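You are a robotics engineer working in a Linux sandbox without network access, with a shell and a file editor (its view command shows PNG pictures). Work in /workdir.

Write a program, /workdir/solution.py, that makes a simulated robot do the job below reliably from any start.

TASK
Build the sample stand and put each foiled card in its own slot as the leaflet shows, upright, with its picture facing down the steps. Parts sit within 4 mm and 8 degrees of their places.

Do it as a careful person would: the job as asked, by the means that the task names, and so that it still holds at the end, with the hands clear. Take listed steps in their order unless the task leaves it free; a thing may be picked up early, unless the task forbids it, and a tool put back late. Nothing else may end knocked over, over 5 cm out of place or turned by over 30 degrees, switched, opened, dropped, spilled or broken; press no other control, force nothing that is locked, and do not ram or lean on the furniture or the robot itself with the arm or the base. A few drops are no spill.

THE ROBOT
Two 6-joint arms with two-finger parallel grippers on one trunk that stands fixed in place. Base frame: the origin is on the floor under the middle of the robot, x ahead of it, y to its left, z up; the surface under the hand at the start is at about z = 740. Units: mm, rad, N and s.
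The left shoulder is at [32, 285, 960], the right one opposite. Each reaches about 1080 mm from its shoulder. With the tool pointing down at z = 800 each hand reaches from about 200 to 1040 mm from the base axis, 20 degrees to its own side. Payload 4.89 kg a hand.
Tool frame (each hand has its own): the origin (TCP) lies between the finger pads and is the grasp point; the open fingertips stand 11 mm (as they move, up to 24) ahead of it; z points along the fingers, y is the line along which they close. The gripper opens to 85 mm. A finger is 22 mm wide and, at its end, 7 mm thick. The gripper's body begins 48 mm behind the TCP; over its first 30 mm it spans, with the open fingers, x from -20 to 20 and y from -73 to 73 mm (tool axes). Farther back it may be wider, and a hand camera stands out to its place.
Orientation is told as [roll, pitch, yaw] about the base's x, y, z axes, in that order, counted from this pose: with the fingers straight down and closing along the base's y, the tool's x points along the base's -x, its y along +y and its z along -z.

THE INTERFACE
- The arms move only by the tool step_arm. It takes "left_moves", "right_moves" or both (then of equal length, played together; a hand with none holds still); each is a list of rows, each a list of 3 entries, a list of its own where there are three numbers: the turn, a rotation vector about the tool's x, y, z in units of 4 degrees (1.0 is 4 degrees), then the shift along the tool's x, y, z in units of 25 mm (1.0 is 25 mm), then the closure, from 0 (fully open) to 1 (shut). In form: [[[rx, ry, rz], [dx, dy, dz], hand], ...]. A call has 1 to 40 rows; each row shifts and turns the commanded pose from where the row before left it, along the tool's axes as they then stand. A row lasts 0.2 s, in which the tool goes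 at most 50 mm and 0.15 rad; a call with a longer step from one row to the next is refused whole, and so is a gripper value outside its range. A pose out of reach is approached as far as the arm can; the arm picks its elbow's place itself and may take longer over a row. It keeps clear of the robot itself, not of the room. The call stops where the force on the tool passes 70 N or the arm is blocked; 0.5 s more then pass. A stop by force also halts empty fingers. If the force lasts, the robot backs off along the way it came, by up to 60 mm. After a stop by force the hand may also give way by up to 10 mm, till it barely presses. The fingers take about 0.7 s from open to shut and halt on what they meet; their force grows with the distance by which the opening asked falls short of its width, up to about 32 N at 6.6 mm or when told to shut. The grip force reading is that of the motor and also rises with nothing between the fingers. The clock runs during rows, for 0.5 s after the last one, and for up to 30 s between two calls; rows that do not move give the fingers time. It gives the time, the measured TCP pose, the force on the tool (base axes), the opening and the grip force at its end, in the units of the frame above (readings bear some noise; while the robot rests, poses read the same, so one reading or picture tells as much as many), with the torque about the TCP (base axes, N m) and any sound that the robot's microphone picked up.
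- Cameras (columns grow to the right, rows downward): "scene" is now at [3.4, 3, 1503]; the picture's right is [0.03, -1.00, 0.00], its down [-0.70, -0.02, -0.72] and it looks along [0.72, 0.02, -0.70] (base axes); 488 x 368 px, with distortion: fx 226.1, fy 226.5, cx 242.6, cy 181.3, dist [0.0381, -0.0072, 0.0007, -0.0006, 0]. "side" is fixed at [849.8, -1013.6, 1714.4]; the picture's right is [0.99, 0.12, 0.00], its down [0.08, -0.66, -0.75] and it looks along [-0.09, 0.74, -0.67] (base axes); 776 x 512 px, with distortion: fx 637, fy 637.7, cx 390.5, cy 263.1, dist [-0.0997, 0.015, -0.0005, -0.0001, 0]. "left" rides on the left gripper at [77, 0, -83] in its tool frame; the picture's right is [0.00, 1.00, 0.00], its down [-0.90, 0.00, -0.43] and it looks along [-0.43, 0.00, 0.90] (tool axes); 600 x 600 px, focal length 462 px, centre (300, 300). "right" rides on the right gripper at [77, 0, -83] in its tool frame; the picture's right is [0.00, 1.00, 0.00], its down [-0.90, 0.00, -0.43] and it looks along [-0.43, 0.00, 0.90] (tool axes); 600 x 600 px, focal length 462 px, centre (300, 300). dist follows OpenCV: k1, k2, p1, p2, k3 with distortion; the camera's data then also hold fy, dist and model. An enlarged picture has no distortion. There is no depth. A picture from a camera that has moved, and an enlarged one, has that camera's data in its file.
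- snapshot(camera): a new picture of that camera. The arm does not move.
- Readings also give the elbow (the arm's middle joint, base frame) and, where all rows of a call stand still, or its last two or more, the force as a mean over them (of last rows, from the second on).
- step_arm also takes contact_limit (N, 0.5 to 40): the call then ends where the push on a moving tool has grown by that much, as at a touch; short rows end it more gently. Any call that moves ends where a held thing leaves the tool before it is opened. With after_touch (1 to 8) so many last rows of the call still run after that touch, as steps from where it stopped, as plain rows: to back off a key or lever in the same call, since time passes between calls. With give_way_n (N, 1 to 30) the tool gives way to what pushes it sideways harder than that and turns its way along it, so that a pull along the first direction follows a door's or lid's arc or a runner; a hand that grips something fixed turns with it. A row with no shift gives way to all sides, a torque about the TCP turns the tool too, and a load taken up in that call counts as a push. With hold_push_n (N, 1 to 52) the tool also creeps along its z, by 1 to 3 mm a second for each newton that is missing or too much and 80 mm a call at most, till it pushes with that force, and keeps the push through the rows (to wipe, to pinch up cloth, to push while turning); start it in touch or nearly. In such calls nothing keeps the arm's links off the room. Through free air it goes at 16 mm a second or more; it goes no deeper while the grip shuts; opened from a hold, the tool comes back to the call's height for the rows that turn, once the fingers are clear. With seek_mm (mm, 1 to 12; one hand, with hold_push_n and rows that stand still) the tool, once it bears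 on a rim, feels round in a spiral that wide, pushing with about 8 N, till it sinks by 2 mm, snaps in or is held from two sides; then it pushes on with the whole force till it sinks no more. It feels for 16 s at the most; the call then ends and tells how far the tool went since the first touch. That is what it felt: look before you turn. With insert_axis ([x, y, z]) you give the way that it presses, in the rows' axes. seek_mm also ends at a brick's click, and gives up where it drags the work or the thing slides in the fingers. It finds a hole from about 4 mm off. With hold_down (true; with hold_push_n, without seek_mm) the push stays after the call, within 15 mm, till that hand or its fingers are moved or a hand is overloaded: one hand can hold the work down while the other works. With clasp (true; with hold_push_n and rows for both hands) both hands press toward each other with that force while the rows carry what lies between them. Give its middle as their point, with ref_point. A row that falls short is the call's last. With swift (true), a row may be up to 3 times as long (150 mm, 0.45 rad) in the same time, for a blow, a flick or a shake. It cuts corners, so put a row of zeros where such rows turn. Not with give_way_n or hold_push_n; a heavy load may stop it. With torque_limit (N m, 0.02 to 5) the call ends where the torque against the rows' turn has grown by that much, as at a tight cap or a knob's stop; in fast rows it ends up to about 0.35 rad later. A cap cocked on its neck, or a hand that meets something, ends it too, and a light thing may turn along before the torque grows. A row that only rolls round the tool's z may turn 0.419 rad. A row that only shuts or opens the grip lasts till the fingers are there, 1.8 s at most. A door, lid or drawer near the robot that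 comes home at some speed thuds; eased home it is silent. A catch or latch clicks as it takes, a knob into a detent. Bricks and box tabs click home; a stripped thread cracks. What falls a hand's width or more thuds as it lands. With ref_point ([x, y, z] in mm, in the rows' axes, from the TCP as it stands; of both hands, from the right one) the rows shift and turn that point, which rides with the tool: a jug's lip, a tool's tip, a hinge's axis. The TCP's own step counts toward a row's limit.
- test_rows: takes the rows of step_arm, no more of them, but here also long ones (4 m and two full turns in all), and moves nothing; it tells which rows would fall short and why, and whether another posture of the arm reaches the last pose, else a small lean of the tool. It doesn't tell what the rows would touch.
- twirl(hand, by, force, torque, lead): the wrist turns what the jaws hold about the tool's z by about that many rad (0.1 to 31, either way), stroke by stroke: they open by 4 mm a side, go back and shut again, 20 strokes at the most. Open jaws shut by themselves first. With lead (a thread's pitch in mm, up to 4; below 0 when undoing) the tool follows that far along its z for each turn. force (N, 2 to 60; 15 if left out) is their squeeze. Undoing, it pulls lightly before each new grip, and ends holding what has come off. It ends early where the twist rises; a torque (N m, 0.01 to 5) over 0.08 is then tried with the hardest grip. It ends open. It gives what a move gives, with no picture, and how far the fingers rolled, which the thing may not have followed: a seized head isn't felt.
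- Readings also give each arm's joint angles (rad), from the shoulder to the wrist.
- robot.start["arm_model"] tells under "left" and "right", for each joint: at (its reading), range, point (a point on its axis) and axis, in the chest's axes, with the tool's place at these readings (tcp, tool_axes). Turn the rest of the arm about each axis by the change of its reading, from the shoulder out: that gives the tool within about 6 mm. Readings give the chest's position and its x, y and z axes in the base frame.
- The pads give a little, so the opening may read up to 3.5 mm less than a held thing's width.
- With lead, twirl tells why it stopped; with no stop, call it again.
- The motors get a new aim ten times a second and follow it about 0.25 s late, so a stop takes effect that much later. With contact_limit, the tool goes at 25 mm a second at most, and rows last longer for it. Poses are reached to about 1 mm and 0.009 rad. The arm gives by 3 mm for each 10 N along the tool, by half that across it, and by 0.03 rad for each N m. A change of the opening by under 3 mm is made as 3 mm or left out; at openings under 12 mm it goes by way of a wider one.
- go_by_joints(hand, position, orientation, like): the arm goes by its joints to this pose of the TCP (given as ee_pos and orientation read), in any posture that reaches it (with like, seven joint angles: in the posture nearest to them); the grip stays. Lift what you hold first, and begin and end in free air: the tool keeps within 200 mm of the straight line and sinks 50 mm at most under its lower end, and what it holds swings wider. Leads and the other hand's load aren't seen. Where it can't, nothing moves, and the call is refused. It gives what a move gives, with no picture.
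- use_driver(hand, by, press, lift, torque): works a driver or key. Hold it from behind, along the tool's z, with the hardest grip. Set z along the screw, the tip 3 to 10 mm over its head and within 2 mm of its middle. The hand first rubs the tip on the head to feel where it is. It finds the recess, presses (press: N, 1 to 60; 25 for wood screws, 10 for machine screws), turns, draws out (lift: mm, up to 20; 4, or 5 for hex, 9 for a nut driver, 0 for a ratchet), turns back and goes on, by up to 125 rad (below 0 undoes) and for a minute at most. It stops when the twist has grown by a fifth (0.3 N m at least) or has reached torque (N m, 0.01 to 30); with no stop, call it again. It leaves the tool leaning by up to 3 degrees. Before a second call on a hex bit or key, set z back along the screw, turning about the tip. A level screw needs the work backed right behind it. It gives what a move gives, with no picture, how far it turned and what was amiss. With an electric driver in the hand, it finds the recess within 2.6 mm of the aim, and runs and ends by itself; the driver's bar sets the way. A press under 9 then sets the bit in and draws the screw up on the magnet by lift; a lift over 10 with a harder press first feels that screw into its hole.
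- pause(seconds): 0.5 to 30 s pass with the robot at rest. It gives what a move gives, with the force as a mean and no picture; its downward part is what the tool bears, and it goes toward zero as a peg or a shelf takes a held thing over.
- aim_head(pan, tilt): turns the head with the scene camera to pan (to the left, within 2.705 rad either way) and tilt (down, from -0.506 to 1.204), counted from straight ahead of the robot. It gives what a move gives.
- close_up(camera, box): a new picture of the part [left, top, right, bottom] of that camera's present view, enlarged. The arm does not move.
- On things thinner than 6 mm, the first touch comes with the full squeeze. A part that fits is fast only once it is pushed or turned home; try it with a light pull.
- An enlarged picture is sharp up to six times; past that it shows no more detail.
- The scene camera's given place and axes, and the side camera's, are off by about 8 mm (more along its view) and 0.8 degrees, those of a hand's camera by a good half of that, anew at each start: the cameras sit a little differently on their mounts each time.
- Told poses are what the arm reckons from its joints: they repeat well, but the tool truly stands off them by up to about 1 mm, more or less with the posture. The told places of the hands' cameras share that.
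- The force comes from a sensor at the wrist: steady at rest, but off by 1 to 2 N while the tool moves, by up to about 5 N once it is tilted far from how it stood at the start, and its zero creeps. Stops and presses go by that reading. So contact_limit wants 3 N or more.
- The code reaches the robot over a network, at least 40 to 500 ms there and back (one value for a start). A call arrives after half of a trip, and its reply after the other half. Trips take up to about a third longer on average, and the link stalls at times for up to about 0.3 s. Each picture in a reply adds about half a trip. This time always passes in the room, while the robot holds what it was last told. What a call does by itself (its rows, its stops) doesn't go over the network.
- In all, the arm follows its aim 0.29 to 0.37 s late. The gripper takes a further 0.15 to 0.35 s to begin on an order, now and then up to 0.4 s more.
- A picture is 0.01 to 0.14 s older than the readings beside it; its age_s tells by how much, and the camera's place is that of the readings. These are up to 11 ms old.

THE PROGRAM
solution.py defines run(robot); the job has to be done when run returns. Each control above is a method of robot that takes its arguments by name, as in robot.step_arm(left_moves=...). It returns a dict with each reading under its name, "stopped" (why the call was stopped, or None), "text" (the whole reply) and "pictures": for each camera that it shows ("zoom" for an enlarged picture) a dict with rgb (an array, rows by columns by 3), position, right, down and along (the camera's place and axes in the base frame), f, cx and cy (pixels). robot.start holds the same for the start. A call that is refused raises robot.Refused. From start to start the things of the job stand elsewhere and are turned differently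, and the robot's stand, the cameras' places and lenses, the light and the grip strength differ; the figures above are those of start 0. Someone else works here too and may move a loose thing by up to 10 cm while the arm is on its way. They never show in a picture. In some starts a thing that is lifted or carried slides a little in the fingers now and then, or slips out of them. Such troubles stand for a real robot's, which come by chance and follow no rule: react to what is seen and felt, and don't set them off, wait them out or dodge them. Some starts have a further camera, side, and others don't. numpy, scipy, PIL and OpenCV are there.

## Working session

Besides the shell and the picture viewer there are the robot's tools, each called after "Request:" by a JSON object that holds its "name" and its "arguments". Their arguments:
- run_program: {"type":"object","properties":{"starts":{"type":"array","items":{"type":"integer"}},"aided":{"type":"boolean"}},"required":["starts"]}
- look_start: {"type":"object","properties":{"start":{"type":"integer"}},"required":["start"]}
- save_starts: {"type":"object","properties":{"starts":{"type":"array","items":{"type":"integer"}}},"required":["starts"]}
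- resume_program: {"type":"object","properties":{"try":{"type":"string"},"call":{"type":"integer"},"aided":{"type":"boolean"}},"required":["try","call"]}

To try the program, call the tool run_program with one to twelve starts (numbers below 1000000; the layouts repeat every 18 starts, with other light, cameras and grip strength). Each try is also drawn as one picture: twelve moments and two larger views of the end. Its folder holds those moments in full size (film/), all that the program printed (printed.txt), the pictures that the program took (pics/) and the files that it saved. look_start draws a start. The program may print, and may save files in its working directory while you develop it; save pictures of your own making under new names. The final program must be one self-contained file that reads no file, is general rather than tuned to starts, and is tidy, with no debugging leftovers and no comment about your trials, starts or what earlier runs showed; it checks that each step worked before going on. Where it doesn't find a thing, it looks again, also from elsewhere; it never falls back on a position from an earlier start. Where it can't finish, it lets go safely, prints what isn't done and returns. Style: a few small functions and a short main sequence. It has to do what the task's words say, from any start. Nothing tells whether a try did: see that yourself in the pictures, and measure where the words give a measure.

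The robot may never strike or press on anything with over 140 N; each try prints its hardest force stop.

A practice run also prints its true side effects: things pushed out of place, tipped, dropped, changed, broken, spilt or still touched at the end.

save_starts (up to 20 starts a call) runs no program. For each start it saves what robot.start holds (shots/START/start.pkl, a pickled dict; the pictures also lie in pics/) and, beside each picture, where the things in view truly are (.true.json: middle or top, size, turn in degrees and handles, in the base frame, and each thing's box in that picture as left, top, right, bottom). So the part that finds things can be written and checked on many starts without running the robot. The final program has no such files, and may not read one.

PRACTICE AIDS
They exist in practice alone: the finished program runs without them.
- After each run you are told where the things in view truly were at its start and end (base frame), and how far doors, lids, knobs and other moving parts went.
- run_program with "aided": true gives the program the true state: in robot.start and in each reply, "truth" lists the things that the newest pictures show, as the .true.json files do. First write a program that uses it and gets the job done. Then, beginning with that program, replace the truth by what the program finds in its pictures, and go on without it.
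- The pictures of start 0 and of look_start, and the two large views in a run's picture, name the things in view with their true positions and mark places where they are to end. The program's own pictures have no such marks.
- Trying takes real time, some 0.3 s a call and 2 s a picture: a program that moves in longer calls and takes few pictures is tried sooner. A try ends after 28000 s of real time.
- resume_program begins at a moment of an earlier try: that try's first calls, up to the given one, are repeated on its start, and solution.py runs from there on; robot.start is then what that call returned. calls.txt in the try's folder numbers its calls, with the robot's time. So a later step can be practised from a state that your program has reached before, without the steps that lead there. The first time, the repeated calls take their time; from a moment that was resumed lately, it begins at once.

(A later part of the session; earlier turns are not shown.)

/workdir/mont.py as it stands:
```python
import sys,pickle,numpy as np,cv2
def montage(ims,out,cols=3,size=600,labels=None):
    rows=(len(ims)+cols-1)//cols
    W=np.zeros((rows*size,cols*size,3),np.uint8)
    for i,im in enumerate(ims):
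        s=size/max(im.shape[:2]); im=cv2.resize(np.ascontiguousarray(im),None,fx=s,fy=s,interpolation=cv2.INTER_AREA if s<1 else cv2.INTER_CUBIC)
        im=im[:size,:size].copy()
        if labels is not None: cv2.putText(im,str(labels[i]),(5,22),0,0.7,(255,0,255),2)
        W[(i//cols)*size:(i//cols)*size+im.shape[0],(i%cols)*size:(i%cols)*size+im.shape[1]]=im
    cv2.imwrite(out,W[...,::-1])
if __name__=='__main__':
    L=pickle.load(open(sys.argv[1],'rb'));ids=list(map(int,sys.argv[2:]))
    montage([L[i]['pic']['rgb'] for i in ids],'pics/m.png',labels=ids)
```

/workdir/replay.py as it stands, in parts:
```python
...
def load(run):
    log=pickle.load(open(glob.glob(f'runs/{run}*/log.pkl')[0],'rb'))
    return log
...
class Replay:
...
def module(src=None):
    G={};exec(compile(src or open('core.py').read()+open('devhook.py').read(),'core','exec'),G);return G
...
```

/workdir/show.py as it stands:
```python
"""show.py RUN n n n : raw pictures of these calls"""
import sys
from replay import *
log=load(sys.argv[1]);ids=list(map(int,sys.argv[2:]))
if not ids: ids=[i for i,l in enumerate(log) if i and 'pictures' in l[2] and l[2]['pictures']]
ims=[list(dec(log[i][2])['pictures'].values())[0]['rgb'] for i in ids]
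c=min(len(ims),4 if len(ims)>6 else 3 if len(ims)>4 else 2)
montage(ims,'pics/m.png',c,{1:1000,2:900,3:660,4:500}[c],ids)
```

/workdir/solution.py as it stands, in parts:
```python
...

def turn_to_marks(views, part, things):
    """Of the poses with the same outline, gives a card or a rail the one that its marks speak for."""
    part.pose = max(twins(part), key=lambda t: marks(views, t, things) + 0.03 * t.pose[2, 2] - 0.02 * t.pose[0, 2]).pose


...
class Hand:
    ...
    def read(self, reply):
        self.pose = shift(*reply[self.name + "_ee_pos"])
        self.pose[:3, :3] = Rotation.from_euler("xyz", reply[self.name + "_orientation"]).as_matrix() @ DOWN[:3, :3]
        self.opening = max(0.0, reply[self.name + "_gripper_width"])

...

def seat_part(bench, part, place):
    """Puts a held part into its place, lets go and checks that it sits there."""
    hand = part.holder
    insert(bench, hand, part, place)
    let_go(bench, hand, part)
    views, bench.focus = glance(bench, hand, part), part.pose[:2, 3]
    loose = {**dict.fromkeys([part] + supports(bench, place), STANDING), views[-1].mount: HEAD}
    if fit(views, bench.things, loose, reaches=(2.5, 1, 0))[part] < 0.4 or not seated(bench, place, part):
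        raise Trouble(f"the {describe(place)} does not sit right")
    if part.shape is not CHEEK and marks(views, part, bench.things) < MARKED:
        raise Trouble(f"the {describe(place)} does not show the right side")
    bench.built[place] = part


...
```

View /workdir/pics/m.png

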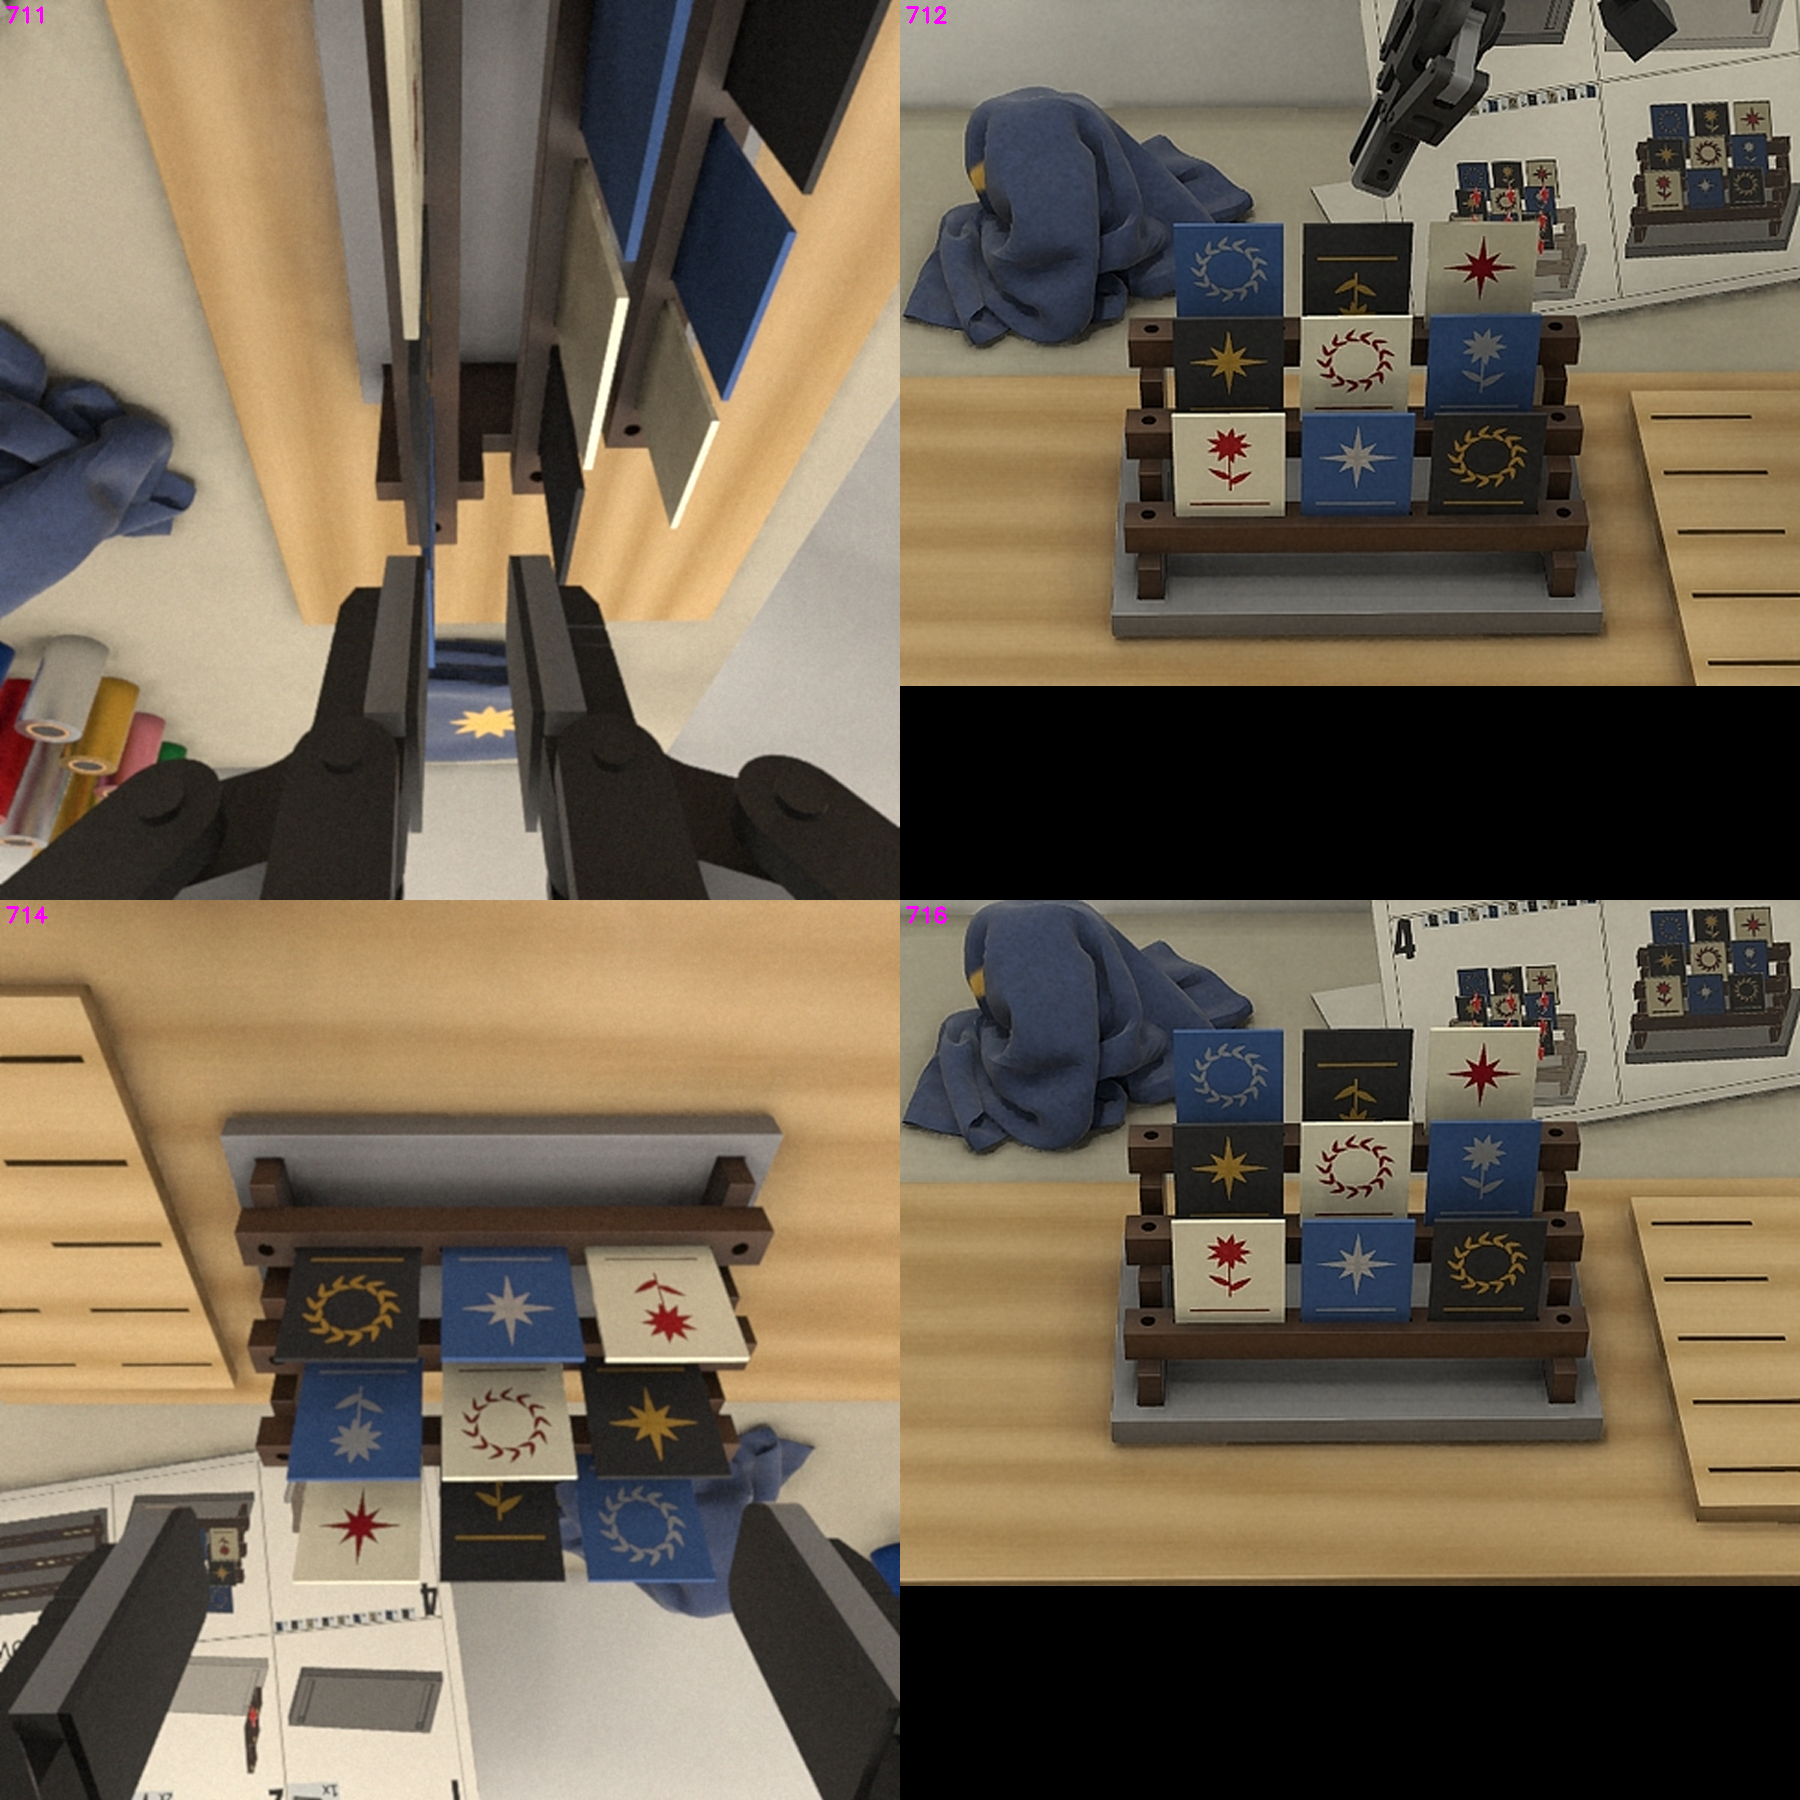

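```bash
cd /workdir && cat mkstate.py resumehook.py exp_sweep.py tstate.py tagain.py; ls *.pkl states 2>/dev/null; diff <(cat core.py devhook.py exp_sweep.py) runs/048_start4016/solution.py && echo same
```

```text
"""mkstate.py RUN N [exp file]: solution.py that resumes with the bench state after call N"""
import sys,base64,io,contextlib
from replay import *
def state(run,N):
    d=glob.glob(f'runs/{run}*')[0]
    G=module(open(d+'/solution.py').read());log=load(run)
    off=G['_pick_state'](log[0][2])['N'] if '_STATES' in G else 0
    rb=Replay(log,N-off);G['_cur'][0]=rb;B=[]
    init=G['Bench'].__init__
    def grab(s,r): init(s,r);B.append(s)
    G['Bench'].__init__=grab
    with contextlib.redirect_stdout(io.StringIO()):
        try:G['_run'](rb)
        except End:pass
    b=B[0];assert len(rb.log)-1==N-off,len(rb.log)
    T=lambda t:dict(shape=t.shape.name,pose=t.pose,holder=t.holder.name if t.holder else None,pivot=t.pivot,label=t.label,origin=t.origin,grasped=t.grasped)
    st=rb.start;sc={k:v for k,v in st['pictures']['scene'].items() if k!='rgb'};sc['shape']=st['pictures']['scene']['rgb'].shape
    return dict(N=N,t=[l[2]['t'] for l in rb.log if 't' in l[2]][-1],at=np.r_[b.left.pose[:3,3],b.right.pose[:3,3]],things=[T(t) for t in b.things],built={(p[0].name,*p[1:]):b.things.index(t) for p,t in b.built.items()},head=b.head,
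        mounts=[h.mount.pose for h in b.hands],closures=[h.closure for h in b.hands],scene=sc,start={k:st[k] for k in('arm_model','chest position')})
def cached(run,N):
    import os
    f=f'states/{run}_{N}.pkl';os.makedirs('states',exist_ok=True)
    if not os.path.exists(f): pickle.dump(state(run,int(N)),open(f,'wb'))
    return pickle.load(open(f,'rb'))
if __name__=='__main__':
    S=[cached(*a.split(':')) for a in sys.argv[1:] if ':' in a]
    for s in S: print(s['N'],'t',s['t'],'built',len(s['built']),'held',[t['shape'] for t in s['things'] if t['holder']])
    src=open('core.py').read()+open('devhook.py').read()+'\n_STATES = _pickle.loads(%r)\n'%pickle.dumps(S)+open('resumehook.py').read()
    for a in sys.argv[1:]:
        if a.endswith('.py'): src+=open(a).read()
    open('solution.py','w').write(src)
_init = Bench.__init__
def _pick_state(start):
    return min(_STATES, key=lambda s: norm(s['at'] - np.r_[start['left_ee_pos'], start['right_ee_pos']]) + 0.1 * abs(s['t'] - start['t']))
def _resume(self, robot):
    _STATE = _pick_state(robot.start); print('RESUMED', _STATE['N'], _STATE['t'], robot.start['t'])
    sc = dict(_STATE['scene']); sc['rgb'] = np.zeros(sc.pop('shape'), np.uint8)
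    robot.start = {**robot.start, **_STATE['start'], 'pictures': {'scene': sc}}
    _init(self, robot)
    shapes = {s.name: s for s in (BOARD, PLINTH, CHEEK, RAIL, CARD)}
    for d in _STATE['things']:
        t = Thing(shapes[d['shape']], d['pose'], getattr(self, d['holder']) if d['holder'] else None)
        t.pivot, t.label, t.origin, t.grasped = d['pivot'] if d['pivot'].ndim == 2 else np.eye(4), d['label'], d['origin'], d['grasped']
        self.things.append(t)
    self.board, self.plinth = self.things[:2]
    self.built = {(shapes[p[0]], *p[1:]): self.things[i] for p, i in _STATE['built'].items()}
    self.head, self.surveyed = _STATE['head'], True
    for h, m, c in zip(self.hands, _STATE['mounts'], _STATE['closures']): h.mount.pose, h.closure = m, c
    h = max(self.hands, key=lambda h: apart(h.pose, h.home)[0])
    self.focus = h.pose[:2, 3] if apart(h.pose, h.home)[0] > 30 else apply(self.board.pose, (0, -265, 0))[:2]
Bench.__init__ = _resume
class _Budget(Exception): pass
_step0 = Bench.step
def _step(self, *a, **k):
    if len(_cur[0].log) > _BUDGET: raise _Budget
    return _step0(self, *a, **k)
Bench.step = _step; _BUDGET = 200

# ---- deliberate drops (practice only)
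_DROP = {}
_insert = insert
def insert(bench, hand, part, place):
    if not _DROP:
        s = bench.robot.start; rng = np.random.default_rng(int(abs(s['left_ee_pos'][0] * 13 + s['right_ee_pos'][1] * 7)))
        pool = [p for p in PLACES if p[0] in _KINDS]
        _DROP.update(rng=rng, places=[pool[i] for i in rng.choice(len(pool), _COUNT, replace=False)])
    if place not in _DROP['places']: return _insert(bench, hand, part, place)
    _DROP['places'].remove(place); rng = _DROP['rng']
    def above(height): return shift(z=DEPTH[part.shape] + height) @ seat(bench, place) @ inv(part.pose)
    back, sag = above(0)[:2, 0], SAG[part.shape]
    goal = hand.drawn_in(shift(*40 * back / norm(back)) @ above(40 + sag / 2), 5)
    load = gripper(hand.opening) + [(part.pose, part.shape.boxes)]
    rows = hand.rows(route(hand, hand.pose, goal, load, bench.obstacles([part], [bench.other(hand)]), sag), 40)
    k = int(rng.integers(2, max(4, min(len(rows) - 1, 11))))
    hand.closure = 1 - max(hand.opening + 6, 13) / 85
    rows = (rows + [[[0, 0, 0], [0, 0, 0], 1]] * 3)[:k + 3]
    for r in rows[k:]: r[2] = hand.closure
    bench.step(hand, rows)
    print('DROP', describe(place), 'row', k, 'at', part.world()[:3, 3] - bench.board.pose[:3, 3], 'call', len(_cur[0].log) - 1)
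    bench.grip(hand, 0)
    raise Trouble('practice drop')
_KINDS, _COUNT = (CARD,), 2
class _Budget(Exception): pass
_step0 = Bench.step
def _step(self, *a, **k):
    if len(_cur[0].log) > 850: raise _Budget
    return _step0(self, *a, **k)
Bench.step = _step
"""plans the rest of the job from cached states, without the robot"""
import tplan2 as T
from tplan2 import *
def bench_of(name):
    S=pickle.load(open(f'states/{name}.pkl','rb'))
    class R: start={**S['start'],**{h+k:v for h,s in(('left',1),('right',-1)) for k,v in(('_ee_pos',[560,430*s,1030]),('_orientation',[0,0,0]),('_gripper_width',85))}}
    b=Bench(R)
    for d in S['things']:
        t=Thing(SH[d['shape']],d['pose']);t.label=d['label'];b.things.append(t)
    b.board,b.plinth=b.things[:2];b.built={(SH[p[0]],*p[1:]):b.things[i] for p,i in S['built'].items()};b.surveyed=True
    return b
if __name__=='__main__':
  for name in sys.argv[1:]:
    b=bench_of(name);out.clear();t0=time.time()
    try:
      rest(b)
    except Trouble as t: out.append('TROUBLE '+str(t))
    print(name,' '.join(out),'%.0fs'%(time.time()-t0),flush=True)
"""tagain.py RUN N: replays a run's own program up to the look_again ending at call N, but with the present finders"""
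import sys,io,contextlib,re
from replay import *
run,N=sys.argv[1],int(sys.argv[2])
src=open(glob.glob(f'runs/{run}*/solution.py')[0]).read()
G=module(src);rb=Replay(load(run),N);G['_cur'][0]=rb
class Got(BaseException):pass
f0=G['find_lacking'];box=[]
def fl(bench,views):
    if len(rb.log)-1>=N: box[:]=bench,views;raise Got
    f0(bench,views)
G['find_lacking']=fl
with contextlib.redirect_stdout(io.StringIO()):
    try:G['_run'](rb)
    except Got:pass
bench,views=box
core=open('core.py').read()
for m in re.finditer(r'^def (\w+)\(.*?(?=^\S)',core,re.S|re.M):
    if m.group(1) in('fit','overlaps','find_slotted','find_part','find_lacking','label_cards','likeness','identify'): exec(m.group(0),G)
G['_search'].__globals__
with contextlib.redirect_stdout(io.StringIO()):G['find_lacking'](bench,views)
print([t.label for t in bench.loose(G['CARD'])])
f1=G['fit']
def fit(*a,**k):
    o=f1(*a,**k);print([round(float(v),2) for v in o.values()]);return o
G['fit']=fit
G['find_slotted'](bench,views,0.6)
for t in bench.loose(G['CARD']):print(t.label,G['apply'](t.pose,t.shape.middle),t.pose[:3,1])
print(G['lacking'](bench),f1(views,bench.things,{}))
states:
012_start2018_272.pkl
012_start2019_204.pkl
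012_start2019_25.pkl
012_start2019_26.pkl
012_start2020_71.pkl
012_start2021_141.pkl
012_start2021_73.pkl
012_start2022_240.pkl
012_start2023_25.pkl
012_start2023_26.pkl
013_start2021_167.pkl
014_start2019_212.pkl
015_start2022_266.pkl
016_start2018_298.pkl
017_start2019_34.pkl
018_start2021_99.pkl
024_start3017_524.pkl
024_start3020_443.pkl
024_start3020_445.pkl
026_start3017_614.pkl
037_start4007_372.pkl
039_start4012_423.pkl
v_gap.pkl
v_ramp.pkl
same
```

```bash
cd /workdir && cat > twin.py <<'E'
"""twin.py RUN [N..]: replays a run's own program, printing the marks of every twin of each card seated or looked at again; caches states"""
import sys,io,contextlib
from replay import *
run=sys.argv[1];Ns=set(map(int,sys.argv[2:]))
d=glob.glob(f'runs/{run}*')[0]
G=module(open(d+'/solution.py').read());rb=Replay(load(run));G['_cur'][0]=rb;B=[]
init=G['Bench'].__init__
def grab(s,r): init(s,r);B.append(s)
G['Bench'].__init__=grab
out=sys.stdout;m0=G['marks'];keep={}
def marks(views,part,things):
    v=m0(views,part,things);who=sys._getframe(1).f_code.co_name
    if who=='seat_part' and part.shape is G['CARD']:
        print(len(rb.log)-1,'SEAT',part.label,['%.2f'%m0(views,t,things) for t in G['twins'](part)],file=out,flush=True)
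    return v
G['marks']=marks
t0=G['turn_to_marks']
def ttm(views,part,things):
    if sys._getframe(1).f_code.co_name=='look_again' and part.shape is G['CARD']:
        print(len(rb.log)-1,'AGAIN',part.label,G['apply'](part.pose,part.shape.middle),'n',part.pose[:3,1],'up',part.pose[:3,2],['%.2f'%m0(views,t,things) for t in G['twins'](part)],file=out,flush=True)
    t0(views,part,things)
G['turn_to_marks']=ttm
def dump(N):
    b=B[0]
    T=lambda t:dict(shape=t.shape.name,pose=t.pose,holder=t.holder.name if t.holder else None,pivot=t.pivot,label=t.label,origin=t.origin,grasped=t.grasped)
    st=rb.start;sc={k:v for k,v in st['pictures']['scene'].items() if k!='rgb'};sc['shape']=st['pictures']['scene']['rgb'].shape
    pickle.dump(dict(N=N,t=[l[2]['t'] for l in rb.log if 't' in l[2]][-1],at=np.r_[b.left.pose[:3,3],b.right.pose[:3,3]],things=[T(t) for t in b.things],built={(p[0].name,*p[1:]):b.things.index(t) for p,t in b.built.items()},head=b.head,
        mounts=[h.mount.pose for h in b.hands],closures=[h.closure for h in b.hands],scene=sc,start={k:st[k] for k in('arm_model','chest position')}),open(f'states/{run}_{N}.pkl','wb'))
la=G['look_again']
def look_again(bench):
    N=len(rb.log)-1;dump(N);la(bench);print('STATE before',N,'after',len(rb.log)-1,file=out,flush=True);dump(len(rb.log)-1)
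G['look_again']=look_again
with contextlib.redirect_stdout(io.StringIO()):
    try:G['_run'](rb)
    except (End,Exception) as e:print(repr(e),file=out)
print('done')
E
(for r in 4016 4018 4021; do OMP_NUM_THREADS=1 OPENBLAS_NUM_THREADS=1 python3 twin.py 048_start$r > tw_$r.txt 2>&1; done) > /dev/null 2>&1 &
(for r in 4022 4024 4013; do OMP_NUM_THREADS=1 OPENBLAS_NUM_THREADS=1 python3 twin.py 048_start$r > tw_$r.txt 2>&1; done) > /dev/null 2>&1 &
sleep 1; grep -n -E "^(Setback|DROP|AGAIN|PLAN|SLID|HANDOVER|Not done|The stand)|FLIPPED" runs/048_start4022/printed.txt | cut -c1-200 | head -120
```

```text
65:PLAN cheek None [720.94 305.83 752.39] left tool z [ 0.38  0.   -0.92] x [-0.92 -0.   -0.38] tips [10.  0. 28.] dir [ 0.38  0.   -0.92] spare 338
86:PLAN cheek None [888.74 306.22 752.11] left tool z [ 0.  0. -1.] x [-1. -0. -0.] tips [10.  0. 24.] dir [ 0.  0. -1.] spare 67
104:PLAN rail None [667.21 -76.21 751.85] left tool z [-0.  0. -1.] x [-0.35  0.94  0.  ] tips [0. 0. 3.] dir [ 0.  0. -1.] spare 133
122:PLAN rail None [812.28 201.67 752.63] left tool z [ 0.12 -0.05 -0.99] x [-0.92  0.36 -0.13] tips [-0.  0.  4.] dir [-0.13  0.   -0.99] spare 172
141:Setback: the rail of step 3 is not in sight or out of reach.
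147:AGAIN card ('black', 'star') [ 802.57 -333.76  789.31] normal [-1.   -0.01  0.02] up [ 0.02 -0.    1.  ]
148:AGAIN card ('blue', 'wreath') [ 802.45 -247.7   789.7 ] normal [-1.   -0.    0.01] up [ 0.01 -0.    1.  ]
149:AGAIN card ('black', 'wreath') [ 702.26 -247.64  789.6 ] normal [-1.    0.01  0.01] up [0.01 0.   1.  ]
150:AGAIN card ('black', 'flower') [ 752.24 -247.68  789.61] normal [-1.    0.01  0.01] up [0.01 0.   1.  ]
151:AGAIN card ('cream', 'wreath') [ 902.79 -247.84  788.86] normal [-1.   -0.01 -0.03] up [-0.03 -0.    1.  ]
152:AGAIN card ('blue', 'flower') [ 702.41 -333.59  789.71] normal [-1.    0.    0.01] up [ 0.01 -0.    1.  ]
153:AGAIN card ('blue', 'star') [ 852.94 -247.65  788.86] normal [-1.    0.    0.01] up [0.01 0.   1.  ]
154:AGAIN card ('cream', 'flower') [ 752.97 -333.8   789.89] normal [-1.    0.01 -0.01] up [-0.01  0.01  1.  ]
155:AGAIN card ('cream', 'star') [ 853.87 -334.02  789.13] normal [-1.    0.01 -0.02] up [-0.02 -0.    1.  ]
156:AGAIN rail None [976.63 140.56 756.33] normal [-0.7  -0.05 -0.71] up [-0.7  -0.11  0.7 ]
157:AGAIN lacking [] built 4
158:Setback: the rail of step 3 is not in sight or out of reach.
178:AGAIN card ('black', 'star') [ 802.14 -333.34  789.27] normal [-1.   -0.01  0.02] up [ 0.02 -0.    1.  ]
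179:AGAIN card ('blue', 'wreath') [ 802.37 -247.59  789.77] normal [-1.    0.    0.01] up [ 0.01 -0.    1.  ]
180:AGAIN card ('black', 'wreath') [ 702.05 -247.59  789.95] normal [-1.    0.01  0.02] up [0.02 0.01 1.  ]
181:AGAIN card ('black', 'flower') [ 751.94 -247.6   789.82] normal [-1.    0.01  0.02] up [0.02 0.   1.  ]
182:AGAIN card ('cream', 'wreath') [ 902.21 -247.73  789.08] normal [-1.   -0.01 -0.03] up [-0.03 -0.    1.  ]
183:AGAIN card ('blue', 'flower') [ 702.36 -333.29  789.84] normal [-1.    0.    0.01] up [ 0.01 -0.    1.  ]
184:AGAIN card ('blue', 'star') [ 852.69 -247.55  789.  ] normal [-1.    0.    0.01] up [0.01 0.   1.  ]
185:AGAIN card ('cream', 'flower') [ 752.86 -333.55  790.5 ] normal [-1.    0.01 -0.01] up [-0.01  0.01  1.  ]
186:AGAIN card ('cream', 'star') [ 853.66 -333.76  789.11] normal [-1.    0.01 -0.02] up [-0.02  0.    1.  ]
187:AGAIN rail None [980.08 140.62 746.  ] normal [0.86 0.06 0.51] up [-0.5  -0.06  0.86]
188:AGAIN lacking [] built 4
189:Setback: the rail of step 3 is not in sight or out of reach.
199:AGAIN card ('black', 'star') [ 802.5  -333.65  789.21] normal [-1.   -0.01  0.02] up [ 0.02 -0.    1.  ]
200:AGAIN card ('blue', 'wreath') [ 802.68 -247.58  789.93] normal [-1.  0.  0.] up [0. 0. 1.]
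201:AGAIN card ('black', 'wreath') [ 702.24 -247.53  789.93] normal [-1.    0.    0.01] up [0.01 0.   1.  ]
202:AGAIN card ('black', 'flower') [ 752.5  -247.56  789.92] normal [-1.    0.    0.01] up [0.01 0.   1.  ]
203:AGAIN card ('cream', 'wreath') [ 903.36 -247.65  789.03] normal [-1.   -0.01 -0.04] up [-0.04 -0.    1.  ]
204:AGAIN card ('blue', 'flower') [ 702.42 -333.39  790.07] normal [-1.    0.    0.01] up [ 0.01 -0.    1.  ]
205:AGAIN card ('blue', 'star') [ 853.1  -247.57  788.77] normal [-1.    0.    0.01] up [0.01 0.   1.  ]
206:AGAIN card ('cream', 'flower') [ 753.1  -333.72  790.86] normal [-1.    0.01 -0.02] up [-0.02  0.01  1.  ]
207:AGAIN card ('cream', 'star') [ 853.86 -333.87  789.01] normal [-1.    0.01 -0.02] up [-0.02  0.    1.  ]
208:AGAIN rail None [978.25 141.11 757.08] normal [ 0.94  0.12 -0.33] up [ 0.33 -0.    0.94]
209:AGAIN lacking [] built 4
210:PLAN rail None [975.27 141.12 748.59] left tool z [ 0.08 -0.67 -0.73] x [-0.07  0.73 -0.68] tips [ 0.  0. 10.] dir [ 0.71  0.   -0.71] spare 23
222:PLAN rail None [784.25 194.76 751.95] right tool z [ 0.38 -0.   -0.92] x [-0.92  0.   -0.38] tips [0. 0. 7.] dir [ 0.38  0.   -0.92] spare 45
241:PLAN card ('cream', 'flower') [ 753.75 -334.17  753.37] right tool z [ 0.02 -0.01 -1.  ] x [-0.01 -1.    0.01] tips [ 0.  0. 19.] dir [ 0.  0. -1.] spare 220
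260:PLAN card ('blue', 'star') [ 852.82 -247.65  751.27] right tool z [-0.01 -0.   -1.  ] x [-0. -1.  0.] tips [ 0.  0. 19.] dir [ 0.  0. -1.] spare 100
264:DROP blue star card of step 1 row 8 at [ -34.52 -107.36  143.34] call 263
266:Setback: practice drop.
309:AGAIN card ('black', 'star') [ 802.53 -333.42  789.66] normal [-1.   -0.    0.01] up [ 0.01 -0.    1.  ]
310:AGAIN card ('blue', 'wreath') [ 802.52 -247.4   788.79] normal [-1.   -0.    0.02] up [0.02 0.   1.  ]
311:AGAIN card ('black', 'wreath') [ 702.43 -247.34  789.56] normal [-1.   -0.    0.01] up [0.01 0.   1.  ]
312:AGAIN card ('black', 'flower') [ 752.49 -247.27  789.66] normal [-1.    0.    0.01] up [0.01 0.   1.  ]
313:AGAIN card ('cream', 'wreath') [ 903.35 -247.54  789.08] normal [-1.   -0.   -0.05] up [-0.05 -0.    1.  ]
314:AGAIN card ('blue', 'flower') [ 702.35 -333.34  789.74] normal [-1.    0.    0.01] up [ 0.01 -0.    1.  ]
315:AGAIN card ('cream', 'star') [ 853.46 -333.68  788.98] normal [-1.    0.01 -0.02] up [-0.02  0.    1.  ]
316:AGAIN lacking [('blue', 'star')] built 6
317:PLAN card ('black', 'wreath') [ 702.03 -247.39  752.07] right tool z [-0.01 -0.   -1.  ] x [ 0. -1.  0.] tips [ 0.  0. 19.] dir [ 0.  0. -1.] spare 245
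335:PLAN card ('black', 'star') [ 802.17 -333.41  752.16] right tool z [-0.01  0.13 -0.99] x [ 0.   -0.99 -0.13] tips [ 0.  0. 20.] dir [ 0.13  0.   -0.99] spare 167
354:PLAN card ('cream', 'wreath') [ 905.17 -247.37  751.63] right tool z [ 0.05  0.   -1.  ] x [ 0. -1. -0.] tips [ 0.  0. 19.] dir [ 0.  0. -1.] spare 69
373:PLAN card ('blue', 'flower') [ 701.99 -333.28  752.24] right tool z [-0.01  0.   -1.  ] x [-0. -1. -0.] tips [ 0.  0. 19.] dir [ 0.  0. -1.] spare 262
392:PLAN card ('blue', 'wreath') [ 801.9  -247.42  751.29] right tool z [-0.02  0.38 -0.92] x [-0.   -0.92 -0.38] tips [ 0.  0. 23.] dir [ 0.38  0.   -0.92] spare 167
396:Setback: the fingers met something beside the card.
438:   FLIPPED card ('blue', 'wreath') [  0.  -0. 180.]
439:AGAIN card ('blue', 'wreath') [ 802.79 -247.52  789.07] normal [ 1.   -0.   -0.01] up [0.01 0.   1.  ]
440:AGAIN card ('black', 'flower') [ 752.45 -247.47  789.8 ] normal [-1.    0.    0.01] up [0.01 0.   1.  ]
441:AGAIN card ('cream', 'star') [ 853.85 -334.05  788.84] normal [-1.    0.01 -0.02] up [-0.02  0.01  1.  ]
442:AGAIN lacking [('blue', 'star')] built 10
443:PLAN card ('blue', 'wreath') [ 802.58 -247.58  751.57] right tool z [-0.01 -0.26 -0.97] x [-0.   -0.97  0.26] tips [ 0. -0. 21.] dir [ 0.26 -0.   -0.97] spare 128
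447:Setback: the fingers met something beside the card.
487:AGAIN card ('blue', 'wreath') [ 802.84 -247.35  789.22] normal [1. 0. 0.] up [-0.  0.  1.]
488:AGAIN card ('black', 'flower') [ 752.36 -247.33  789.77] normal [-1.    0.    0.01] up [0.01 0.   1.  ]
489:AGAIN card ('cream', 'star') [ 853.3  -333.82  789.66] normal [-1.    0.   -0.01] up [-0.01  0.    1.  ]
490:AGAIN lacking [('blue', 'star')] built 10
491:PLAN card ('blue', 'wreath') [ 802.86 -247.38  751.72] right tool z [ 0.   -0.26 -0.97] x [ 0.   -0.97  0.26] tips [ 0. -0. 21.] dir [ 0.26 -0.   -0.97] spare 130
495:Setback: the fingers met something beside the card.
540:AGAIN card ('blue', 'wreath') [ 802.93 -247.49  789.29] normal [ 1. -0.  0.] up [-0.  0.  1.]
541:AGAIN card ('black', 'flower') [ 752.23 -247.32  789.72] normal [-1.    0.    0.02] up [0.02 0.   1.  ]
542:AGAIN card ('cream', 'star') [ 853.18 -333.86  789.83] normal [-1.  0. -0.] up [-0.  0.  1.]
543:AGAIN lacking [('blue', 'star')] built 10
544:PLAN card ('blue', 'wreath') [ 803.02 -247.51  751.79] right tool z [ 0.   -0.26 -0.97] x [-0.   -0.97  0.26] tips [ 0. -0. 21.] dir [ 0.26 -0.   -0.97] spare 130
548:Setback: the fingers met something beside the card.
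549:Not done: blue star card of step 1, blue wreath card of step 3, black flower card of step 3, cream star card of step 3
```

```bash
cd /workdir && python3 - <<'E'
from replay import *
for run in ('048_start4022',):
    log=load(run)
    print([(i,l[0][0],l[1].get('camera')) for i,l in enumerate(log) if 200<i<300 and l[0]!='step_arm'])
E
sed -n 266,308p runs/048_start4022/printed.txt | cut -c1-170
```

```text
[(204, 's', 'left'), (205, 'c', 'scene'), (214, 's', 'right'), (220, 's', 'right'), (221, 'c', 'scene'), (224, 's', 'right'), (225, 'c', 'scene'), (233, 's', 'right'), (234, 'c', 'scene'), (236, 's', 'right'), (242, 's', 'right'), (243, 'c', 'scene'), (246, 's', 'right'), (247, 'c', 'scene'), (255, 's', 'right'), (256, 'c', 'scene'), (258, 's', 'right'), (269, 's', 'right'), (271, 'c', 'scene'), (273, 's', 'right'), (275, 's', 'right'), (277, 's', 'right'), (279, 's', 'right'), (281, 's', 'right'), (283, 's', 'right'), (285, 'c', 'scene'), (286, 'c', 'scene'), (288, 's', 'right'), (294, 's', 'right'), (295, 'c', 'scene'), (298, 's', 'right'), (299, 'c', 'scene')]
Setback: practice drop.
   #265 grip 10 -> 10.0  0.1 N  F [-0.7, -0.8, 0.3]
   #271 fit(2 views) plinth 0.97 d=-0.38 -0.42 -0.22 0.01 -0.08 0.07 | 0.97 0.95 0.97 0.98 0.99 0.97 0.99
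   SEATED rail of step 2 True 0.51 mm 0.64 deg [812.25 -45.09 824.74]
   SEATED rail of step 3 True 0.53 mm 0.09 deg [856.03 -45.02 850.89]
   SEATED cream flower card of step 1 True 1.34 mm 1.36 deg [768.81  18.06 834.78]
   #286 fit(10 views) card 0.84 d=0.15 -0.31 0.45 -0.42 0.14 -0.26 | 0.84 0.73 0.83 0.78 0.77 0.85 0.19 0.76
   #286 search(10 views) card 0.27 d=-5.86 -22.83 1.53 -12.70 -4.07 0.98
   #286 search(10 views) card 0.41 d=-3.74 7.75 1.33 -4.89 -1.61 4.44
   #286 search(10 views) card 0.36 d=-3.30 -0.59 -3.79 -2.80 2.82 -2.80
   #286 search(10 views) card 0.38 d=0.11 0.41 -0.33 1.10 -0.35 -0.61
   #286 search(10 views) card 0.35 d=-3.81 2.17 -1.64 -0.71 1.72 -2.84
   #286 search(10 views) card 0.31 d=-0.45 -1.21 -0.18 -0.48 -0.04 -1.64
   #286 search(10 views) card 0.22 d=4.79 -15.22 -0.97 -3.79 1.73 -1.59
   #286 search(10 views) card 0.31 d=-7.36 12.43 -2.53 1.97 0.34 -0.67
   #286 search(10 views) card 0.31 d=0.58 11.20 -1.75 -0.56 0.48 -0.45
   #286 search(10 views) card 0.31 d=5.21 7.14 4.16 -0.30 2.32 1.73
   #286 search(10 views) card 0.32 d=-0.21 1.58 -1.04 -0.70 1.67 -1.85
   #286 search(10 views) card 0.29 d=-7.74 19.45 4.56 -5.14 2.18 3.21
   #286 search(10 views) card 0.26 d=13.10 -5.34 -2.65 -0.75 -2.18 6.01
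   #286 search(10 views) card 0.37 d=-3.71 0.51 -3.49 -3.25 3.46 -1.77
   #286 search(10 views) card 0.37 d=0.11 -0.94 -0.28 1.18 -0.32 -0.40
   #286 search(10 views) card 0.29 d=-2.40 7.17 -0.36 -5.43 -2.82 -0.23
   #286 search(10 views) card 0.29 d=-12.88 -1.17 -0.60 -3.77 1.99 -2.85
   #286 search(10 views) card 0.28 d=6.99 1.00 -1.94 0.17 -2.70 -19.19
   #286 search(10 views) card 0.28 d=0.04 1.72 0.33 -0.96 -0.79 1.30
   #286 search(10 views) card 0.35 d=-6.19 -15.63 6.46 -5.71 -2.94 0.03
   #286 search(10 views) card 0.35 d=1.22 4.38 0.23 2.31 -0.41 7.31
   #286 search(10 views) card 0.37 d=3.35 0.79 -3.25 4.75 -5.18 -4.42
   #286 search(10 views) card 0.40 d=-0.66 -8.74 0.64 0.19 -1.13 -0.60
   #286 search(10 views) card 0.40 d=0.02 9.38 -5.04 0.71 1.79 -2.47
   #286 search(10 views) card 0.45 d=-0.43 -3.18 -2.63 -10.00 -2.16 -1.53
   #286 search(10 views) card 0.38 d=-3.22 -0.38 3.58 -0.71 -3.51 1.37
   #286 search(10 views) card 0.37 d=0.03 -0.19 0.05 0.96 -0.15 -0.44
   #286 search(10 views) card 0.27 d=-3.94 9.07 -0.08 3.24 -3.18 -0.25
   #286 search(10 views) card 0.28 d=-0.35 -1.12 0.15 -2.95 -1.31 -0.59
   #286 search(10 views) card 0.28 d=5.18 -14.69 -4.07 -0.98 -1.84 0.64
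   #286 search(10 views) card 0.32 d=0.52 11.39 -1.70 -0.11 0.96 1.82
   #286 search(10 views) card 0.46 d=6.60 -17.35 -0.60 3.31 1.52 5.42
   #286 search(10 views) card 0.50 d=-0.24 1.30 -0.30 -2.05 -1.08 0.67
   #286 search(10 views) card 0.29 d=-3.89 -15.77 2.12 -8.02 -0.68 -0.17
   #286 search(10 views) card 0.37 d=-14.84 -4.74 0.11 3.47 0.82 0.29
   #286 fit(10 views) card 0.19 d=0.22 2.12 0.15 1.22 0.05 -0.12 | 0.19 0.25 0.24 0.27 0.29 0.30 0.11 0.28 0.20 0.13 0.33
```

```bash
cd /workdir && python3 show.py 048_start4022 204 205 269 273 275 279 281 285 286
```

```text
(no output)
```

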